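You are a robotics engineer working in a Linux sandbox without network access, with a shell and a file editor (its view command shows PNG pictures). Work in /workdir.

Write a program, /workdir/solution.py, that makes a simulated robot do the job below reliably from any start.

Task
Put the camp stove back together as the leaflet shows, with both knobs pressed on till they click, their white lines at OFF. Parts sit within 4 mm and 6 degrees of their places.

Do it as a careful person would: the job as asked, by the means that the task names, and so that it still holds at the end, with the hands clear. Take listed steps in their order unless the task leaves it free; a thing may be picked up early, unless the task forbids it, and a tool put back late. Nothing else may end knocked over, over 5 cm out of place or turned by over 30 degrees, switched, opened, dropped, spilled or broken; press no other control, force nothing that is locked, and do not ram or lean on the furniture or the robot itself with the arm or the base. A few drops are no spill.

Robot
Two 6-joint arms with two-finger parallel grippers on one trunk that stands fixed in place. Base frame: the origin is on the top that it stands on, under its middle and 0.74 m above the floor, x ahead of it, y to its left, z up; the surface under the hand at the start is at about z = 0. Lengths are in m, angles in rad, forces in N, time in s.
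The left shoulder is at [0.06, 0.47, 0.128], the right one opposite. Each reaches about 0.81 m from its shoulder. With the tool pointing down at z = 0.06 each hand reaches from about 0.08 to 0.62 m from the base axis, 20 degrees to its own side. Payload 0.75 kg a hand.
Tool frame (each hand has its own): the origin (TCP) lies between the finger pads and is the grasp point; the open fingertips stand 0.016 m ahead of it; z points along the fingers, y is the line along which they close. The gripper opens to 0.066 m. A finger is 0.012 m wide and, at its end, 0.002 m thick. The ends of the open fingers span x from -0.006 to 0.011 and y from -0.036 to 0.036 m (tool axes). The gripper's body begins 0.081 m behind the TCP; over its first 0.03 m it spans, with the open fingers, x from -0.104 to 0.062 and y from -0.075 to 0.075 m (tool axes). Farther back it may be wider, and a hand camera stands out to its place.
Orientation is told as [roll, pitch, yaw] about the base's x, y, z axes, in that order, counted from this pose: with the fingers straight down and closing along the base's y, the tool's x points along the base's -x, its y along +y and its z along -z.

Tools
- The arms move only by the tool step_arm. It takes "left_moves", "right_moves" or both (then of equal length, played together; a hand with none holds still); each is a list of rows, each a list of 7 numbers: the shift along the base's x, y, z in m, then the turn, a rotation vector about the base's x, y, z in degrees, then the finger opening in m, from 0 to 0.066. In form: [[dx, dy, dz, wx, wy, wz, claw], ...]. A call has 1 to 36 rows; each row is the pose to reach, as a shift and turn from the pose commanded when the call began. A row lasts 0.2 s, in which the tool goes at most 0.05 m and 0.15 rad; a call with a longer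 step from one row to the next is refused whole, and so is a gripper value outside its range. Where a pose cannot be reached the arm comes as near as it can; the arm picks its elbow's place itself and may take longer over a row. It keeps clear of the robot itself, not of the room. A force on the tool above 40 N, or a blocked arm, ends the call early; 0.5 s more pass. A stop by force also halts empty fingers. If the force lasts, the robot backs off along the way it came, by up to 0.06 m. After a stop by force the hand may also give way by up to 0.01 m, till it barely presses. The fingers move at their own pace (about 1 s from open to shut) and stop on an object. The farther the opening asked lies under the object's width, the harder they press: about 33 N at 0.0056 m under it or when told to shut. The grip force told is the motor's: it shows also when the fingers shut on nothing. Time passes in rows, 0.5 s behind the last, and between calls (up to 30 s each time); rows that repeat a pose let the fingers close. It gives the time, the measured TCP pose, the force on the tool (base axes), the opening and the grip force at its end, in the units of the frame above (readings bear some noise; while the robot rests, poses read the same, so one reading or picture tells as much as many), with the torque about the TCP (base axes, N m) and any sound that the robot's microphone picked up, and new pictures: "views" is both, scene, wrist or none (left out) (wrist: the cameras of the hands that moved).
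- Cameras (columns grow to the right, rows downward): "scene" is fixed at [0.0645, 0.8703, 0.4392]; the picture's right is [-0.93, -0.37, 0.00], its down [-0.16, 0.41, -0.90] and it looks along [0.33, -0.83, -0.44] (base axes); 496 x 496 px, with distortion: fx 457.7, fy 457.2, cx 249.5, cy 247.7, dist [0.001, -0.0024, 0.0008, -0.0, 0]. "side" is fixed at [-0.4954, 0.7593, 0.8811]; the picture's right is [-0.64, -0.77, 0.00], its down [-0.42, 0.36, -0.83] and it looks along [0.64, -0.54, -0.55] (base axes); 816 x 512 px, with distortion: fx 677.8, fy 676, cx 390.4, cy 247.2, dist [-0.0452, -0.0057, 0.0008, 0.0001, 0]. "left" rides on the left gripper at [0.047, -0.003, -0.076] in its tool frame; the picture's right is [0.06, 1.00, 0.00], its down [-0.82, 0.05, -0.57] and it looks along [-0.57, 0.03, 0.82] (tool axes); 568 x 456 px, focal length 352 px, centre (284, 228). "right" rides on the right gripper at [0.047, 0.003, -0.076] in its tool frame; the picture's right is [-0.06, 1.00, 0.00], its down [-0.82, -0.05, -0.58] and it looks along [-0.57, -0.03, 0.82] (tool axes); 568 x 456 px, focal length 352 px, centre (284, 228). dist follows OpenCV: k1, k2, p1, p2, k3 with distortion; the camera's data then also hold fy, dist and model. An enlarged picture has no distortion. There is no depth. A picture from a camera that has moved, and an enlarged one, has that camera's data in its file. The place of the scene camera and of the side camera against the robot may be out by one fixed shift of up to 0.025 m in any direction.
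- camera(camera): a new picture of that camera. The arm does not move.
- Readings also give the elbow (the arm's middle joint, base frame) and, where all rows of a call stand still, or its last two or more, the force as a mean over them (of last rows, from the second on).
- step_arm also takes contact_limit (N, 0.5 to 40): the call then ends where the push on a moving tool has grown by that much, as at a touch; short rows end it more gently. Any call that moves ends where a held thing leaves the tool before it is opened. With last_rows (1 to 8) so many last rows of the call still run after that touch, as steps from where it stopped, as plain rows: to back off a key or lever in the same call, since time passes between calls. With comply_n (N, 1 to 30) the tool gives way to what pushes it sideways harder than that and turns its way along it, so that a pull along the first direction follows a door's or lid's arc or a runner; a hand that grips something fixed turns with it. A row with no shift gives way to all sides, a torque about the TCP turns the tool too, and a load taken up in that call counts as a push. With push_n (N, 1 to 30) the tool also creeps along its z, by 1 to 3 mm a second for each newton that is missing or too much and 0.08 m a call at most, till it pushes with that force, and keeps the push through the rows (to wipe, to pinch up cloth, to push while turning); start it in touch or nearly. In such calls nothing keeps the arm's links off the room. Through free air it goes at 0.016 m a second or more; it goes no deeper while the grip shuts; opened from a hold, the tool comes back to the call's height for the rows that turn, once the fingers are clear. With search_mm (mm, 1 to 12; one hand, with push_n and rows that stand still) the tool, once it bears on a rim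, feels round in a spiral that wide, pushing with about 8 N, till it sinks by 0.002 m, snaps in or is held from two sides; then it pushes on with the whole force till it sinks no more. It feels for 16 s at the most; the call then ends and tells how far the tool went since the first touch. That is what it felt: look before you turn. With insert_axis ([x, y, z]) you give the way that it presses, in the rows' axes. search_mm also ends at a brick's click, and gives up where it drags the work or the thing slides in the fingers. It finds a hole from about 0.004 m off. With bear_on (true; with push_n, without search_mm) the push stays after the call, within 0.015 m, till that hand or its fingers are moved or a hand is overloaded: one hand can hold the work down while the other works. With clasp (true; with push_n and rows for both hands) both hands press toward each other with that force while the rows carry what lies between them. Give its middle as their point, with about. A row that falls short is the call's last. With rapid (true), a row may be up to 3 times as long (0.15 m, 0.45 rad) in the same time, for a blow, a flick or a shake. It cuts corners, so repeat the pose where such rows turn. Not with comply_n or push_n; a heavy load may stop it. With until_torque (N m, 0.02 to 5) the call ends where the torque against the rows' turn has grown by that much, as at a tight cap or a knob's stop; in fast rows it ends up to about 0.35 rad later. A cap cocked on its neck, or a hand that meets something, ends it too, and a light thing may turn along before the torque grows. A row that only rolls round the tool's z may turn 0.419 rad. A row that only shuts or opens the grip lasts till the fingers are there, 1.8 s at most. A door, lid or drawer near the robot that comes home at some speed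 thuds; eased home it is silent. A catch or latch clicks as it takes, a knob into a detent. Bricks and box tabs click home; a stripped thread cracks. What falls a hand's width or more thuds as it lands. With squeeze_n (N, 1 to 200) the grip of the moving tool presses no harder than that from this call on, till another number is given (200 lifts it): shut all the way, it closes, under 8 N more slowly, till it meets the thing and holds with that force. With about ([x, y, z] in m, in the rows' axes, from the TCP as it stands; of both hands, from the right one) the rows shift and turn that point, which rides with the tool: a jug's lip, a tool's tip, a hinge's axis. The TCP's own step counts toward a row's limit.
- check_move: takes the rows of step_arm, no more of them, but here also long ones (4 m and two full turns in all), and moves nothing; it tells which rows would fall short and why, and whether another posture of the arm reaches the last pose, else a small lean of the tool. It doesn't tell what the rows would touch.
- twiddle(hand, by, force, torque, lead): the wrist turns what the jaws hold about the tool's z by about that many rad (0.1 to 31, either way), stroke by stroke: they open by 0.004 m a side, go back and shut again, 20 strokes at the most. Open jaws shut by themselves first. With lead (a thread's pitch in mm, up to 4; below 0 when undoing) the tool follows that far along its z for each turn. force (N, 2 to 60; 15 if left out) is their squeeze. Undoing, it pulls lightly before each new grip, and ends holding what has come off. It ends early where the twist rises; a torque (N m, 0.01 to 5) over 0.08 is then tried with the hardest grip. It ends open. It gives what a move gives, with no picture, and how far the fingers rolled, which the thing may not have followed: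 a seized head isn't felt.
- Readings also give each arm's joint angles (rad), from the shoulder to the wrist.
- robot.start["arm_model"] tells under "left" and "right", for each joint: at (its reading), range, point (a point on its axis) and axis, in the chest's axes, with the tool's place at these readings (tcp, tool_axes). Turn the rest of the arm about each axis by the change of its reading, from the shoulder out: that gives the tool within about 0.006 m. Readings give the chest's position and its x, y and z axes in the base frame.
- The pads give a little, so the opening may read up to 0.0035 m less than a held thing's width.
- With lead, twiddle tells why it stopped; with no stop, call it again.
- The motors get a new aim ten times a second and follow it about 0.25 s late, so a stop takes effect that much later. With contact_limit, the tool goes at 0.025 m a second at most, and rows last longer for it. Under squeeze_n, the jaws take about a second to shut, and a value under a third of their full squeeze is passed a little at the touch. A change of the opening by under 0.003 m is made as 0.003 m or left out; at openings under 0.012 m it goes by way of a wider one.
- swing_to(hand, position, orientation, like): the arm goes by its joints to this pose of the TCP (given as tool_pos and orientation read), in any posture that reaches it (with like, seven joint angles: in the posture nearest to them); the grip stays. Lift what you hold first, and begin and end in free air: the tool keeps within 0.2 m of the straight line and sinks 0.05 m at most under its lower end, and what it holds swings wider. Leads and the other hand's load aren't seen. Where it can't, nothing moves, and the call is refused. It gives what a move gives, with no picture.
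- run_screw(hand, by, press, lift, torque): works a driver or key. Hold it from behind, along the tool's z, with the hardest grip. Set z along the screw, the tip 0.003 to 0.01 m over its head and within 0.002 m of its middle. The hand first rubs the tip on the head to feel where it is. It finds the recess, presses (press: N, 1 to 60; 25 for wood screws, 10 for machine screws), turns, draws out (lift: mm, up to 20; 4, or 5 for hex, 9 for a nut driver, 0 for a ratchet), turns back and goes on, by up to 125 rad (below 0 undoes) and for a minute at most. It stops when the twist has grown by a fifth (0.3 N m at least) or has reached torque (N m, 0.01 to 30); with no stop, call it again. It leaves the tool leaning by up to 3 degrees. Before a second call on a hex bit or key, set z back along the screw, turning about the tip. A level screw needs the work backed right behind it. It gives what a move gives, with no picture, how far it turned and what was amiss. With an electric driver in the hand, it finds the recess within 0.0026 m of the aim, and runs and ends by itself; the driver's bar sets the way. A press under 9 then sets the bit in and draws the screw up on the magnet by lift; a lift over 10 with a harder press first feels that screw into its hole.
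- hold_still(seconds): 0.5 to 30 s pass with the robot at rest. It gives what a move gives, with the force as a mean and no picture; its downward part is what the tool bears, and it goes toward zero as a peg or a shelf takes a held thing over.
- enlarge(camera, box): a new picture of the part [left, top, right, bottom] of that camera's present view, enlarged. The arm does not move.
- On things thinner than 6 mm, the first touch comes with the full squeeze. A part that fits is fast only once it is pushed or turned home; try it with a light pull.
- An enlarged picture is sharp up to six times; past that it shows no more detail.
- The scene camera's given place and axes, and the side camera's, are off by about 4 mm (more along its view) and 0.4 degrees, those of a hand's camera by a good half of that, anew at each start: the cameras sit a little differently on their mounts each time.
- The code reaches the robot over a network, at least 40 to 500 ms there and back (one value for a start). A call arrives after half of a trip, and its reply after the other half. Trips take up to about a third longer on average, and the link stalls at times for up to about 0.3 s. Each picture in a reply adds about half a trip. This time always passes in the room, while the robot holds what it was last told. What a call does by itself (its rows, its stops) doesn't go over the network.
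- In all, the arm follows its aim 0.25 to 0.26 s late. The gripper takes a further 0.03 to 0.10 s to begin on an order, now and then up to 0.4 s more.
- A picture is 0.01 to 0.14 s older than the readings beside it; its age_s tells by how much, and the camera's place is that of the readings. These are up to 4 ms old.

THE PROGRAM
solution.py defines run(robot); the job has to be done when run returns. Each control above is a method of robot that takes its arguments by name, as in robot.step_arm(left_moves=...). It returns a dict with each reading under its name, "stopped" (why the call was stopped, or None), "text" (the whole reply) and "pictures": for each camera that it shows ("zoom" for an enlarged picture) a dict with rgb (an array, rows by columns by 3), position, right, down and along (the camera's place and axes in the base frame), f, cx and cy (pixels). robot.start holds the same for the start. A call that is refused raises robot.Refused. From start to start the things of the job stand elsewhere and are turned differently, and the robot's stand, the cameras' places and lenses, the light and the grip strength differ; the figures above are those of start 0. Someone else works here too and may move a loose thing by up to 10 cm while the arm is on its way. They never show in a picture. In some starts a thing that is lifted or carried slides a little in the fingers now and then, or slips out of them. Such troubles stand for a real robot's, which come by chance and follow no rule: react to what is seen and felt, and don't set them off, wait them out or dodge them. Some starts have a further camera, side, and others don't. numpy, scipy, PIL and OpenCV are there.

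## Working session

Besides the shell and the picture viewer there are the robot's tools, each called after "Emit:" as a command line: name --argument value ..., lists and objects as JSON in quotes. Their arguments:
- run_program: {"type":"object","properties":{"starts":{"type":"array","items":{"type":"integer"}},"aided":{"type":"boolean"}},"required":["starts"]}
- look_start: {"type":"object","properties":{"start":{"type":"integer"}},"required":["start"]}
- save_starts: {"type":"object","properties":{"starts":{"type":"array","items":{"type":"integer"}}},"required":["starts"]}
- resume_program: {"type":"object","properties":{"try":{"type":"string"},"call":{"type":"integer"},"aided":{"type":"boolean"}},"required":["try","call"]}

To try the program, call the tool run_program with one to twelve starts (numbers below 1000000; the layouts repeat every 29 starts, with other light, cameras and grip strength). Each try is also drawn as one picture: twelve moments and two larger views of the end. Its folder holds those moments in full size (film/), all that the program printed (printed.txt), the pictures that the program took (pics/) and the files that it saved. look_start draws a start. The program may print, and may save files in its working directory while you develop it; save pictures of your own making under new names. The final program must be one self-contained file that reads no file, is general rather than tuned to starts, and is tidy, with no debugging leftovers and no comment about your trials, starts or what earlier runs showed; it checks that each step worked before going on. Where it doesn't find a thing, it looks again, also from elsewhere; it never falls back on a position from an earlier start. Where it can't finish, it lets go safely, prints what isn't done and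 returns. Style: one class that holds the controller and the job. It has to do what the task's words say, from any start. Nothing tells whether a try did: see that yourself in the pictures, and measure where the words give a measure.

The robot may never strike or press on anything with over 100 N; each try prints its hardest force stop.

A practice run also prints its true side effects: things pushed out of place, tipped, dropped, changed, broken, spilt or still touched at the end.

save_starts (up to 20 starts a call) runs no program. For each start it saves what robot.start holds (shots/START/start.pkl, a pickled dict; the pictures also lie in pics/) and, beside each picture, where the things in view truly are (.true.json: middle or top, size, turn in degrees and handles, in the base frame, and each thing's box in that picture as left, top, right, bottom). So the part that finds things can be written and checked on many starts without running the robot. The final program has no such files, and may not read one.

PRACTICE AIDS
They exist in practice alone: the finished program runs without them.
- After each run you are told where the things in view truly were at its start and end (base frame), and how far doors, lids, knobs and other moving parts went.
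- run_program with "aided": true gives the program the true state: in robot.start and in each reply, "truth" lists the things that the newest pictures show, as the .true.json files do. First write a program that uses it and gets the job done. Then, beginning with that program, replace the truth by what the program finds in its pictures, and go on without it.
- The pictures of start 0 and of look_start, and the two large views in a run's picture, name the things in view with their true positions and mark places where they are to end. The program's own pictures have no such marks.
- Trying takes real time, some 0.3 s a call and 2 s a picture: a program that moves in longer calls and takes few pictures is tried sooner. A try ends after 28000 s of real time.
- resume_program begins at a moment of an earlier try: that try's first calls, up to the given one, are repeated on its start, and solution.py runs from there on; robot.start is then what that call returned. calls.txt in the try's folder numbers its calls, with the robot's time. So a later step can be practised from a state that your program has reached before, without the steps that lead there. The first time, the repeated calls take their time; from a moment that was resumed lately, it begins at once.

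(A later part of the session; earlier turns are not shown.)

```bash
cd /workdir && cat dev/build.sh && wc -l src/*.py && cat src/p4.py
```

```text
#!/bin/bash
cd /workdir
if [ "$1" = final ]; then cat src/p?.py > solution.py; else cat src/p?.py dev/dbg.py $1 > solution.py; fi
python -m py_compile solution.py && wc -l solution.py
  281 src/p1.py
  188 src/p2.py
  157 src/p3.py
  662 src/p4.py
 1288 total

# ---------------------------------------------------------------- the controller and the job

PLAY = np.array([3.5, 17, 9.5, 5.5, 5.7, 5.5]) / 1000  # how far each joint trails its command while it moves, rad
OPEN = 0.066
ATTEMPTS = 6

# Lookouts: bearing (degrees outward), reach and height about an arm's foot, then the tool's lean and twist.
STOVE_LOOKOUTS = [(-55, 0.37, 0.24, 0, 30), (-48, 0.42, 0.22, 12, -25), (-58, 0.36, 0.2, -5, 0),
                  (-45, 0.3, 0.27, 0, 0), (-65, 0.4, 0.25, 0, 20), (-35, 0.4, 0.25, 5, -20)]
TABLE_LOOKOUTS = [(-72, 0.25, 0.26, 26, 0), (-34, 0.26, 0.27, 22, 0), (-2, 0.25, 0.27, 24, 0), (-2, 0.42, 0.25, 12, 0),
                  (-17, 0.44, 0.24, 6, 12)]
MORE_LOOKOUTS = [(-45, 0.42, 0.25, 15, 0), (-70, 0.38, 0.25, 20, -30), (-20, 0.33, 0.25, 15, 0), (15, 0.3, 0.25, 20, 0),
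                 (-55, 0.24, 0.22, 30, 0), (-10, 0.24, 0.22, 30, 0), (-8, 0.47, 0.21, 0, 0), (-25, 0.47, 0.22, 0, 0)]
PARKED = (-22, 0.33, 0.21, 0, 0)


class Setback(Exception):
    """A step didn't come off."""


class StoveAssembly:
    """Controls the two arms and does the job."""

    def __init__(self, robot):
        self.robot, self.reply = robot, robot.start
        self.arms = [self.new_arm('left', 1), self.new_arm('right', -1)]

    # ------------------------------------------------------------ the arms' state

    def new_arm(self, name, side):
        model = self.reply['arm_model'][name]
        chest = pose(np.transpose(self.reply['chest axes']), self.reply['chest position'])
        points = apply(chest, model['point'])[JOINTS]
        home = chest @ pose(Rotation.from_matrix(np.transpose(model['tool_axes'])).as_matrix(), model['tcp'])
        arm = Rec(name=name, side=side, zero=np.array(model['at'])[JOINTS], limits=np.array(model['range'])[JOINTS].T,
                  points=points, axes=unit(np.array(model['axis'])[JOINTS] @ chest[:3, :3].T), home=home,
                  length=norm(points[2] - points[1]) + norm(points[4] - points[2]),
                  hand_length=norm(home[:3, 3] - points[4]), state=np.zeros(len(STATE_DOUBT)),
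                  doubt=np.diag(STATE_DOUBT ** 2), lag=np.zeros(6), opening=OPEN, sightings=0,
                  held=None, clicked=False, last_seen=None, loose={}, placed={})
        arm.limits[1, 0] = WAIST_LIMIT
        self.read(arm)
        shot = self.reply['pictures'][name]
        axes = Rotation.from_matrix(np.c_[shot['right'], shot['down'], shot['along']]).as_matrix()
        arm.mount = inv(chain(arm, arm.q)[0]) @ pose(axes, shot['position'])
        return arm

    def read(self, arm):
        """Takes over the newest readings of an arm."""
        reading = lambda key: self.reply[f'{arm.name}_{key}']
        tool = pose(Rotation.from_euler('xyz', reading('orientation')).as_matrix(), reading('tool_pos')) @ DOWN
        angles = np.array(reading('joint angles'))[JOINTS]
        q = joints_for(arm, tool, angles)
        arm.q = angles if q is None or abs(q - angles).max() > 0.02 else q
        arm.width = reading('gripper_width')

    def other(self, arm):
        return self.arms[arm is self.arms[0]]

    def tool(self, arm):
        return true_tool(arm, arm.q)

    def seat(self, arm, part, seen_by=None):
        """Where that arm's part belongs, by the calibration of the arm that looks at it."""
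        return stove_pose((seen_by or arm).state) @ shift(part.place[0] * MM, arm.side * part.place[1] * MM, part.seat)

    # ------------------------------------------------------------ moving

    def commands(self, arm, path, fine):
        """The poses to command, from the present one on, to lead the joints along a path, and the last one's joints.

        Each joint is commanded ahead by its friction's play; fine steps keep the lead that it has."""
        lag, last = np.clip(arm.lag, -PLAY, PLAY), arm.q
        poses = [chain(arm, arm.q + arm.lag)[0]]
        for q in path:
            lag, last = lag if fine else np.clip(lag + q - last, -PLAY, PLAY), q
            before = poses[-1]
            move = gap(before, chain(arm, q + lag)[0])
            count = int(max(norm(move[:3]) / 0.147, norm(move[3:]) / 0.049)) + 1
            poses += [nudge(before, k / count * move) for k in range(1, count + 1)]
        return poses, last + lag

    def drive(self, paths, fine=False, touching=False, views='none', **options):
        """Leads arms along paths of joint readings, given as (arm, path)."""
        plans = [self.commands(arm, path, fine) for arm, path in paths]
        count = max(len(poses) for poses, _ in plans)
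        for first in range(0, count - 1, 36):
            moves = {}
            for (arm, _), (poses, _) in zip(paths, plans):
                start, *rest = (poses + poses[-1:] * count)[first:min(first + 37, count)]
                moves[f'{arm.name}_moves'] = [[*(T - start)[:3, 3].tolist(), *(turn_vector((T @ inv(start))[:3, :3]) / DEG).tolist(),
                                               float(arm.opening)] for T in rest]
            try:
                self.reply = self.robot.step_arm(**moves, views=views, **options)
            except self.robot.Refused as refusal:
                raise Setback(f'a move was refused: {refusal}')
            trouble = self.reply['stopped'] or next((key for key in self.reply if 'out of reach' in key), None)
            for (arm, _), (_, end) in zip(paths, plans):
                self.read(arm)
                arm.lag = np.zeros(6) if trouble else end - arm.q if touching else np.clip(end - arm.q, -PLAY, PLAY)
                if arm.held and (arm.width < 1 * MM or 'left the tool' in (trouble or '')):
                    arm.last_seen, arm.held = (self.tool(arm) @ arm.held.T)[:3, 3], None
                    trouble = 'it slipped out of the fingers'
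            if trouble:
                raise Setback(trouble)

    def joints(self, arm, T, q=None):
        q = aim(arm, T, q)
        if q is None:
            raise Setback('a pose is out of reach')
        return q

    def straight(self, arm, goal, step):
        """The joint path on which the tool goes straight to goal."""
        start, path = self.tool(arm), [arm.q]
        move = gap(start, goal)
        count = int(max(norm(move[:3]) / 0.11, norm(move[3:]) / step)) + 1
        for share in np.arange(1, count + 1) / count:
            path.append(self.joints(arm, nudge(start, share * move), path[-1]))
        return path[1:]

    def sweep(self, arm, q, end):
        """The path on which the joints go evenly from q to end, the tool sinking no lower than on a straight line."""
        poses = [true_tool(arm, q + share * (end - q)) for share in np.linspace(0, 1, 7)]
        moves = np.array([gap(a, b) for a, b in zip(poses, poses[1:])])
        count = int(6 * max(norm(moves[:, :3], axis=1).max() / 0.135, norm(moves[:, 3:], axis=1).max() / 0.044)) + 1
        path = []
        for share in np.r_[np.arange(0.5, count), count] / count:
            angles = q + share * (end - q)
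            T = true_tool(arm, angles)
            sag = (1 - share) * poses[0][2, 3] + share * poses[-1][2, 3] - T[2, 3]
            raised = aim(arm, shift(z=sag) @ T, angles) if sag > MM else None
            path.append(angles if raised is None else raised)
        return path

    def within_reach(self, arm, T):
        """The pose T, drawn toward the arm's foot or away from it as far as the arm needs."""
        outward, outline = np.r_[unit(T[:2, 3] - arm.points[0, :2]), 0], cloud(hand(OPEN))
        for _ in range(60):
            if stretch(arm, T) > arm.length - 8 * MM:
                T = shift(*-3 * MM * outward) @ T
            elif self.own_room(arm, T, outline) < 10 * MM:
                T = shift(*3 * MM * outward) @ T
            else:
                break
        return T

    def raised(self, arm, q, height):
        """The joints with the tool brought up to a height, or as near to it as they can."""
        T = true_tool(arm, q)
        for rise in np.arange(height - T[2, 3], MM, -0.02):
            higher = aim(arm, self.within_reach(arm, shift(z=rise) @ T), q)
            if higher is not None:
                return higher
        return q

    def route(self, arm, goal):
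        """A joint path to goal, over whatever stands in the way."""
        end = self.joints(arm, goal)
        if not arm.sightings:
            return self.sweep(arm, arm.q, end)
        room = self.room(arm)
        ends = [true_tool(arm, q) for q in (arm.q, end)]
        needed = min(20 * MM, *(room(T) - 2 * MM for T in ends))
        low, high = sorted(T[2, 3] for T in ends)
        routes = []
        for height in [low] + list(high + np.arange(0, 0.15, 0.025)):
            stops = [arm.q, self.raised(arm, arm.q, height), self.raised(arm, end, height), end]
            legs = [self.sweep(arm, a, b) for a, b in zip(stops, stops[1:]) if abs(a - b).max() > 0.002]
            path = [q for leg in legs for q in leg] or [end]
            routes.append((min(room(true_tool(arm, q)) for q in path), path))
            if routes[-1][0] >= needed:
                break
        return max(routes, key=lambda route: route[0])[1]

    def travel(self, *goals):
        """Brings arms, given as (arm, tool pose), to their goals."""
        self.drive([(arm, self.route(arm, goal)) for arm, goal in goals])

    def glide(self, arm, goal, step=0.015, **options):
        self.drive([(arm, self.straight(arm, goal, step))], **options)

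    def approach(self, arm, goal, point, way):
        """Brings the tool to goal along a direction, in short steps that each take out the sideways error of a point
        that rides with it. Returns how far that point is left short, and how far aside."""
        def errors():
            error = apply(goal, point) - apply(self.tool(arm), point)
            return error @ way, error - (error @ way) * way

        ahead, aside = errors()
        for _ in range(int(ahead / (4.5 * MM)) + 4):
            if ahead < 1 * MM:
                break
            steps, now = np.ceil(ahead / (4.5 * MM)), self.tool(arm)
            rot = (goal if steps > 1 and norm(gap(now, goal)[:3]) > 1 * DEG else now)[:3, :3]
            target = pose(rot, apply(now, point) + aside + ahead / steps * way - rot @ point)
            self.drive([(arm, [self.joints(arm, target, arm.q)])], fine=True)
            ahead, aside = errors()
        return ahead, norm(aside)

    def set_fingers(self, arm, opening):
        arm.opening = opening
        self.drive([(arm, [arm.q])], fine=True)

    def let_go(self, arm):
        """Opens the fingers a little, draws them back from the thing and lifts the hand."""
        arm.held = None
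        self.set_fingers(arm, min(OPEN, arm.width + 15 * MM))
        self.glide(arm, self.within_reach(arm, self.tool(arm) @ shift(z=-0.035)))
        arm.opening = OPEN
        self.drive([(arm, self.sweep(arm, arm.q, self.raised(arm, arm.q, min(self.tool(arm)[2, 3] + 0.04, 0.24))))])

    def lookout(self, arm, bearing, reach, height, lean, twist):
        foot = shift(*arm.points[0, :2]) @ spin(z=arm.side * bearing * DEG)
        T = foot @ shift(reach, 0, height) @ spin(z=arm.side * twist * DEG) @ DOWN @ spin(y=lean * DEG)
        return self.within_reach(arm, T)

    def lookout_at(self, arm, point, distance, lean):
        """A tool pose from which the camera has a point well in view."""
        bearing = np.arctan2(*(point - arm.points[0])[1::-1])
        bearing = arm.side * max(arm.side * bearing, -70 * DEG)
        return self.within_reach(arm, shift(*point) @ spin(z=bearing) @ DOWN @ spin(y=lean * DEG) @ shift(z=-distance))

    def park(self, *arms):
        self.travel(*[(arm, self.lookout(arm, *PARKED)) for arm in arms])

    # ------------------------------------------------------------ keeping clear

    def own_room(self, arm, T, outline):
        """How far the hand is from the arm's foot, and the upper arm from the walls, with the tool at T."""
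        foot = distance(FOOT, apply(T, outline) - (*arm.points[0, :2], 0))
        if not arm.sightings:
            return foot
        return min(foot, distance(WALLS, apply(inv(stove_pose(arm.state)), [elbow_corner(arm, T)])) - 55 * MM)

    def room(self, arm, opening=None, without=None):
        """A function that tells how far the hand, with what it holds, is from other things at a tool pose."""
        stove, held = stove_pose(arm.state), arm.held
        things = [apply(item.T, item.part.points) for item in arm.loose.values() if item is not without]
        things += [apply(self.seat(owner, part, arm), part.points) for owner in self.arms for part in owner.placed.values()]
        things = np.vstack(things + [apply(stove, cloud(POSTS + JETS + SPINDLES))])
        solids = hand(arm.width if opening is None else opening)
        outline = np.vstack([cloud(solids)] + ([apply(held.T, held.part.points)] if held else []))

        def clearance(T):
            near = apply(inv(T), things[norm(things - T[:3, 3], axis=1) < 0.22])
            gaps = [distance(solids, near), distance(FIXTURES, apply(inv(stove) @ T, outline)), self.own_room(arm, T, outline)]
            if held:
                gaps.append(distance(held.part.bulk, apply(inv(held.T), near)))
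            return min(gaps)
        return clearance

    # ------------------------------------------------------------ seeing the stove

    def picture(self, arm, hide_fingers=True):
        shot = self.reply['pictures'][arm.name]
        hidden = np.ones(shot['rgb'].shape[:2], np.uint8)
        hidden[4:-4, 4:-4] = 0
        pic = Rec(smooth=cv2.GaussianBlur(shot['rgb'].astype(np.float32), (0, 0), 0.7), hidden=hidden, q=arm.q,
                  f=shot['f'], centre=np.array([shot['cx'], shot['cy']]) - 0.5)
        return covered(pic, [(fingers(arm.width), inv(arm.mount))], 5) if hide_fingers else pic

    def look(self, *arms):
        """New pictures from the hands' cameras."""
        self.drive([(arm, [arm.q]) for arm in arms], fine=True, views='wrist')
        return [self.picture(arm) for arm in arms]

    def camera(self, arm, pic):
        return true_tool(arm, pic.q) @ arm.mount

    def views(self, arm, pictures):
        return [(pic, self.camera(arm, pic)) for pic in pictures]

    def locate_camera(self, arm):
        """Finds where the camera sits on the hand from the outline of the open fingers."""
        fit = fit_shape([(self.picture(arm, False), arm.mount)], fingers(arm.width)[:2], np.eye(4), spread(0.12, 5),
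                        (30, 20, 12, 6, 3, 2), step=0.7 * MM)
        if fit.support > 0.5:
            arm.mount = inv(fit.T) @ arm.mount
        return fit.support > 0.5

    def learn(self, arm, pic, measure):
        """Updates the arm's calibration; measure(expected, doubt) fits the stove in the camera's frame."""
< truncated lines 295-376 >
...in part_guesses(group, part, middle, level, lambda places: allowed(places, level)):
                    fits.append(fit_part(self.nearest(group, part, T), part, T))
                    if merit(fits[-1]) > 0.62:
                        break
            best = max(fits, key=merit, default=None)
            if best and merit(best) > 0.5:
                arm.loose[part.name] = Rec(part=part, T=best.T, pictures=[pic for pic, _ in self.nearest(views, part, best.T)])
                return True
        return False

    def survey(self):
        """Looks over the table on both sides and notes where the parts lie."""
        pictures = []
        for view in TABLE_LOOKOUTS:
            self.travel(*[(arm, self.lookout(arm, *view)) for arm in self.arms])
            pictures.append(self.look(*self.arms))
        for arm, own in zip(self.arms, zip(*pictures)):
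            for pic in own:
                self.sight_stove(arm, pic)
            for part in PARTS:
                self.search(arm, part, own)

    def locate(self, arm, part):
        """The part as last seen. If it is lost, the arm looks for it round that place and then all over its side."""
        if part.name in arm.loose:
            return arm.loose[part.name]
        goals = [self.lookout(arm, *view) for view in TABLE_LOOKOUTS + MORE_LOOKOUTS]
        if arm.last_seen is not None:
            goals.sort(key=lambda T: norm(apply(T, (-0.05, 0, 0.23))[:2] - arm.last_seen[:2]))
            goals.insert(0, self.lookout_at(arm, np.r_[arm.last_seen[:2], 0], 0.24, 0))
        levels = [6 * MM] + [PLATE_HEIGHT + height * MM for height in {3, 16, 30, part.seat / MM}]
        for goal in (T for T in goals if aim(arm, T) is not None):
            arm.opening = OPEN
            self.travel((arm, goal))
            pictures = self.look(arm)
            self.sight_stove(arm, pictures[0])
            if self.search(arm, part, pictures, levels):
                return arm.loose[part.name]
        raise Setback('it is nowhere to be seen')

    def refit(self, arm, item, least=0.4):
        """Measures a loose part anew from where the hand is."""
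        pic, = self.look(arm)
        view, part = self.views(arm, [pic]), item.part
        both = fit_part(view + self.views(arm, item.pictures[-2:]), part, item.T)
        fit = fit_shape(view, part.shape, both.T, spread(0.3, 0.5), (3, 2))
        if merit(fit) < least:
            arm.last_seen = arm.loose.pop(part.name).T[:3, 3]
            raise Setback('it is not where it was')
        item.T, item.pictures = fit.T, item.pictures + [pic]

    def stove_views(self, arm, watchers):
        """New views from the watching arms, calibrated on the stove and given in the frame of arm."""
        views = []
        for watcher, pic in zip(watchers, self.look(*watchers)):
            self.sight_stove(watcher, pic)
            if watcher is not arm:
                things = [(part.shape, self.seat(owner, part, watcher)) for owner in self.arms for part in owner.placed.values()]
                things.append((hand(arm.width), self.shared(watcher, arm) @ self.tool(arm)))
                pic = covered(pic, [(shape, inv(self.camera(watcher, pic)) @ T) for shape, T in things])
            views.append((pic, self.shared(arm, watcher) @ self.camera(watcher, pic)))
        return views

    def measure_held(self, arm, watchers):
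        """Measures how the part sits in the fingers, where it may have slid or swung between the pads."""
        held, views = arm.held, self.stove_views(arm, watchers)
        views = [(pic, inv(self.tool(arm)) @ cam) for pic, cam in views]
        slid = lambda x: nudge(shift(*PAD), x) @ shift(*-PAD) @ held.T
        J = slopes(held.T, slid, 6)
        doubt = J @ spread((1.5, 5, 1.5), (4, 0.7, 4)) @ J.T
        fits = []
        for pitch, x, z in [(0, 0, 0), (0, 0, 6), (0, 6, 0), (0, -6, 0), (12, 0, 0), (-12, 0, 0), (24, 0, 0), (-24, 0, 0)]:
            T = slid(np.array([0, pitch * DEG, 0, x * MM, 0, z * MM]))
            fits.append(fit_shape(views, held.part.shape, T, doubt, (16, 10, 5, 3, 2), step=1.0 * MM))
            if merit(fits[-1]) > 0.65:
                break
        best = max(fits, key=merit)
        if merit(best) > 0.4:
            held.T = best.T
        return merit(best) > 0.4

    def misfit(self, arm, part, T):
        """How far a part at T is from its seat: sideways, upward, and by which angle."""
        D = inv(self.seat(arm, part)) @ T
        askew = 0 if len(part.turns) > 4 else min(abs(np.angle(np.exp(1j * (heading(D) - part.turns)))))
        return norm(apply(D, (0, 0, part.height / 2))[:2]), D[2, 3], max(tilt(D), askew)

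    def seated(self, arm, part, T):
        aside, up, angle = self.misfit(arm, part, T)
        return aside < 3.2 * MM and -4 * MM < up < 2.5 * MM and angle < 4.5 * DEG

    # ------------------------------------------------------------ choosing a grasp

    def cheapest(self, arm, options, room):
        """The best of some options, each a key and the tool's poses for it, the one at the work first."""
        def strain(poses):
            T = poses[0]
            outward = unit(T[:2, 3] - arm.points[0, :2])
            spare = arm.length - max(stretch(arm, P) for P in poses)
            return (0.5 * np.arccos(np.clip(-unit(T[:2, 0]) @ outward, -1, 1)) ** 2 / np.pi + 2 * tilt(T @ DOWN) ** 2
                    + (3 * max(0, 1 - spare / 0.03) ** 2 if spare > 3 * MM else np.inf))

        best = np.inf, None
        for cost, key, poses in sorted(((strain(poses), key, poses) for key, poses in options), key=lambda o: o[0]):
            if cost >= best[0]:
                break
            cost += room(poses)
            if cost < best[0] and all(aim(arm, T) is not None for T in poses):
                best = cost, key
        return best

    def pick_poses(self, part, T, hold):
        """The tool's poses to take a part: on it, just clear of it, looking at it, and with it lifted."""
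        grasp = T @ hold
        depth = part.height - hold[2, 3] + 16 * MM
        lift = max(0.04 - apply(T, part.points)[:, 2].min(), part.entry + 0.018)
        return grasp, grasp @ shift(z=-depth - 10 * MM), grasp @ shift(z=-depth - 0.045), shift(z=lift) @ grasp

    def place_poses(self, part, T, hold):
        """The tool's poses to put a part in: seated, hovering, and drawn back empty."""
        return T @ hold, shift(z=part.hover) @ T @ hold, T @ hold @ shift(z=-0.035)

    def plan(self, arm, item):
        """Chooses how to hold a part, so that the hand has room and reach both where it lies and where it belongs."""
        part, seat = item.part, self.seat(arm, item.part)
        rooms = {opening: self.room(arm, opening, item) for opening in {style.opening for style in part.grips}}
        lowest = apply(item.T, part.points)[:, 2].min()
        floor = min(lowest + 3 * MM, PLATE_HEIGHT if lowest > 0.04 else BOARD_HEIGHT)
        squeeze = lambda gap, wanted: 4 * max(0, 1 - gap / wanted) ** 2 + 20 * (gap < 0)

        def at_pick(poses):
            tips = apply(poses[0], [(x * MM, s * style.opening / 2, 16 * MM) for x in (-2, 8) for s in SIDES])
            return squeeze(min(map(rooms[style.opening], poses)), 15 * MM) + squeeze(tips[:, 2].min() - floor, 5 * MM)

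        def at_seat(poses):
            return squeeze(min(map(rooms[style.opening], poses)) + 5 * MM, 12 * MM)

        best = np.inf, None
        for lean in np.array([0, 10, -10, 20, -20, 30, -30]) * DEG:
            for style in part.grips:
                cost, hold = style.cost + 3 * lean ** 2, style.hold(lean)
                if cost < best[0]:
                    pick = self.cheapest(arm, [(a, self.pick_poses(part, item.T @ spin(z=a), hold)) for a in part.turns], at_pick)
                    place = self.cheapest(arm, [(a, self.place_poses(part, seat @ spin(z=a), hold)) for a in part.turns], at_seat)
                    if cost + pick[0] + place[0] < best[0]:
                        best = cost + pick[0] + place[0], Rec(style=style, hold=hold, pick=pick[1], place=place[1])
        if best[0] > 20:
            arm.last_seen = arm.loose.pop(part.name).T[:3, 3]
            raise Setback('there is no room to take it')
        return best[1]

    # ------------------------------------------------------------ the steps

    def pick(self, arm, item):
        """Takes a part and lifts it."""
        part, arm.opening = item.part, OPEN
        poses = lambda: self.pick_poses(part, item.T @ spin(z=plan.pick), plan.hold)
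        if part.shape is SHIELD:
            self.travel((arm, self.lookout_at(arm, apply(item.T, (0, 0, part.height / 2)), 0.13, -25)))
        else:
            plan = self.plan(arm, item)
            self.travel((arm, poses()[2]))
        self.refit(arm, item)
        plan = self.plan(arm, item)
        arm.opening = plan.style.opening
        if norm(gap(self.tool(arm), poses()[2])[:3]) > 20 * DEG:
            self.travel((arm, poses()[2]))
        self.glide(arm, poses()[1])
        self.refit(arm, item, 0.2 if part.shape is SHIELD else 0.4)
        grasp, _, _, lifted = poses()
        short, aside = self.approach(arm, grasp, PAD, grasp[:3, 2])
        if short > 4 * MM or aside > 4 * MM:
            raise Setback('the fingers were blocked')
        self.set_fingers(arm, 0)
        if not max(plan.style.width - 4.5 * MM, 1 * MM) < arm.width < plan.style.width + 2 * MM:
            raise Setback('the fingers missed it')
        squared = nudge(plan.hold, gap(grasp, self.tool(arm)) * (0, 1, 0, 1, 0, 1))
        arm.held = Rec(part=part, T=inv(squared), turn=plan.place, origin=item.T @ spin(z=plan.pick))
        arm.clicked &= part.shape is not KNOB
        del arm.loose[part.name]
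        self.glide(arm, lifted)

    def press_on(self, arm):
        """Presses the held knob down till it clicks."""
        for force in (20, 30):
            self.drive([(arm, [arm.q] * 8)], fine=True, touching=True, push_n=force, insert_axis=[0, 0, -1])
            arm.clicked = any(sound in str(self.reply.get('heard')) for sound in ('snap', 'click'))
            if arm.clicked:
                break
        return arm.clicked

    def insert(self, arm, watchers, goal):
        """Lowers the hovering part into its seat; goal(height) is the tool's pose with the part that high above it."""
        held, part, down = arm.held, arm.held.part, np.array([0, 0, -1.0])
        measured = self.measure_held(arm, watchers)
        self.glide(arm, goal(part.entry + 17 * MM))
        self.approach(arm, goal(part.entry + 9 * MM), held.T[:3, 3], down)
        if not (self.measure_held(arm, watchers) or measured):
            return False
        if self.approach(arm, goal(part.entry + 3 * MM), held.T[:3, 3], down)[1] > 1.6 * MM:
            return False
        sink = lambda height: shift(z=goal(height)[2, 3] - self.tool(arm)[2, 3]) @ self.tool(arm)
        if part.shape is KNOB:
            self.glide(arm, sink(4 * MM), 4 * MM, fine=True, touching=True)
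            return self.misfit(arm, part, self.tool(arm) @ held.T)[1] < 9 * MM and self.press_on(arm)
        for depth in (1.5 * MM, 3 * MM):
            if self.misfit(arm, part, self.tool(arm) @ held.T)[1] > 1 * MM:
                self.glide(arm, sink(-depth), 4 * MM, fine=True)
        self.measure_held(arm, watchers)
        return self.seated(arm, part, self.tool(arm) @ held.T)

    def place(self, arm):
        """Carries the held part to the stove, puts it in, lets go and looks how it sits."""
        held, part = arm.held, arm.held.part
        seat = lambda: self.seat(arm, part) @ spin(z=held.turn)
        goal = lambda height: shift(z=height) @ seat() @ inv(held.T)
        goals = [(arm, goal(part.hover))]
        if part.shape is SHIELD:
            across = stove_pose(self.other(arm).state) @ shift(SLOT[0] * MM, -0.06 * arm.side, 0.16)
            across = across @ spin(z=arm.side * np.pi / 2) @ DOWN @ spin(y=-20 * DEG)
            goals.append((self.other(arm), self.within_reach(self.other(arm), across)))
        watchers = [watcher for watcher, _ in goals]
        self.travel(*goals)
        for _ in range(3):
            if self.insert(arm, watchers, goal):
                break
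            self.glide(arm, shift(z=goal(part.hover)[2, 3] - self.tool(arm)[2, 3]) @ self.tool(arm), 0.01)
        else:
            raise Setback('it would not go into its seat')
        self.let_go(arm)
        arm.last_seen = seat()[:3, 3]
        fit = fit_part(self.stove_views(arm, watchers), part, seat())
        self.note('placed', gap(seat(), fit.T), merit(fit))
        if merit(fit) > 0.35:
            arm.loose[part.name] = Rec(part=part, T=fit.T, pictures=[])
        if len(watchers) > 1:
            self.park(self.other(arm))

    def put_back(self, arm):
        """Sets the held part down where it was taken."""
        held = arm.held
        goal = held.origin @ inv(held.T)
        self.travel((arm, self.within_reach(arm, shift(z=held.part.entry + 0.03) @ goal)))
        self.glide(arm, shift(z=held.part.entry + 0.015) @ goal)
        self.approach(arm, goal, held.T[:3, 3], np.array([0, 0, -1.0]))
        arm.last_seen = held.origin[:3, 3]

    def recover(self, arm):
        """After a setback: sets down what the hand holds, and draws the hand clear."""
        for _ in range(3):
            try:
                if arm.held:
                    self.put_back(arm)
                self.let_go(arm)
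                self.park(self.other(arm))
                return
            except Setback:
                continue

    def install(self, arm, part):
        """Puts one part in its place, starting over till it is seen to sit there."""
        trouble, arm.last_seen = None, None
        for _ in range(2 * ATTEMPTS):
            try:
                item = self.locate(arm, part)
                if self.seated(arm, part, item.T) and (arm.clicked or part.shape is not KNOB):
                    arm.placed[part.name] = arm.loose.pop(part.name).part
                    return
                self.pick(arm, item)
                self.place(arm)
                trouble = 'it does not sit right'
            except Setback as setback:
                trouble = setback
                self.recover(arm)
        raise Setback(f'{arm.name} {part.name}: {trouble}')

    def note(self, *args):
        pass

    def run(self):
        try:
            self.calibrate()
            self.survey()
            for part in PARTS:
                for arm in self.arms:
                    self.install(arm, part)
                    self.park(arm)
        except Setback as setback:
            print('Stopped:', setback)
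            for arm in self.arms:
                self.recover(arm)
        missing = [f'{arm.name} {part.name}' for part in PARTS for arm in self.arms if part.name not in arm.placed]
        print('Not done: ' + ', '.join(missing) if missing else 'The stove is assembled.')


def run(robot):
    StoveAssembly(robot).run()
```

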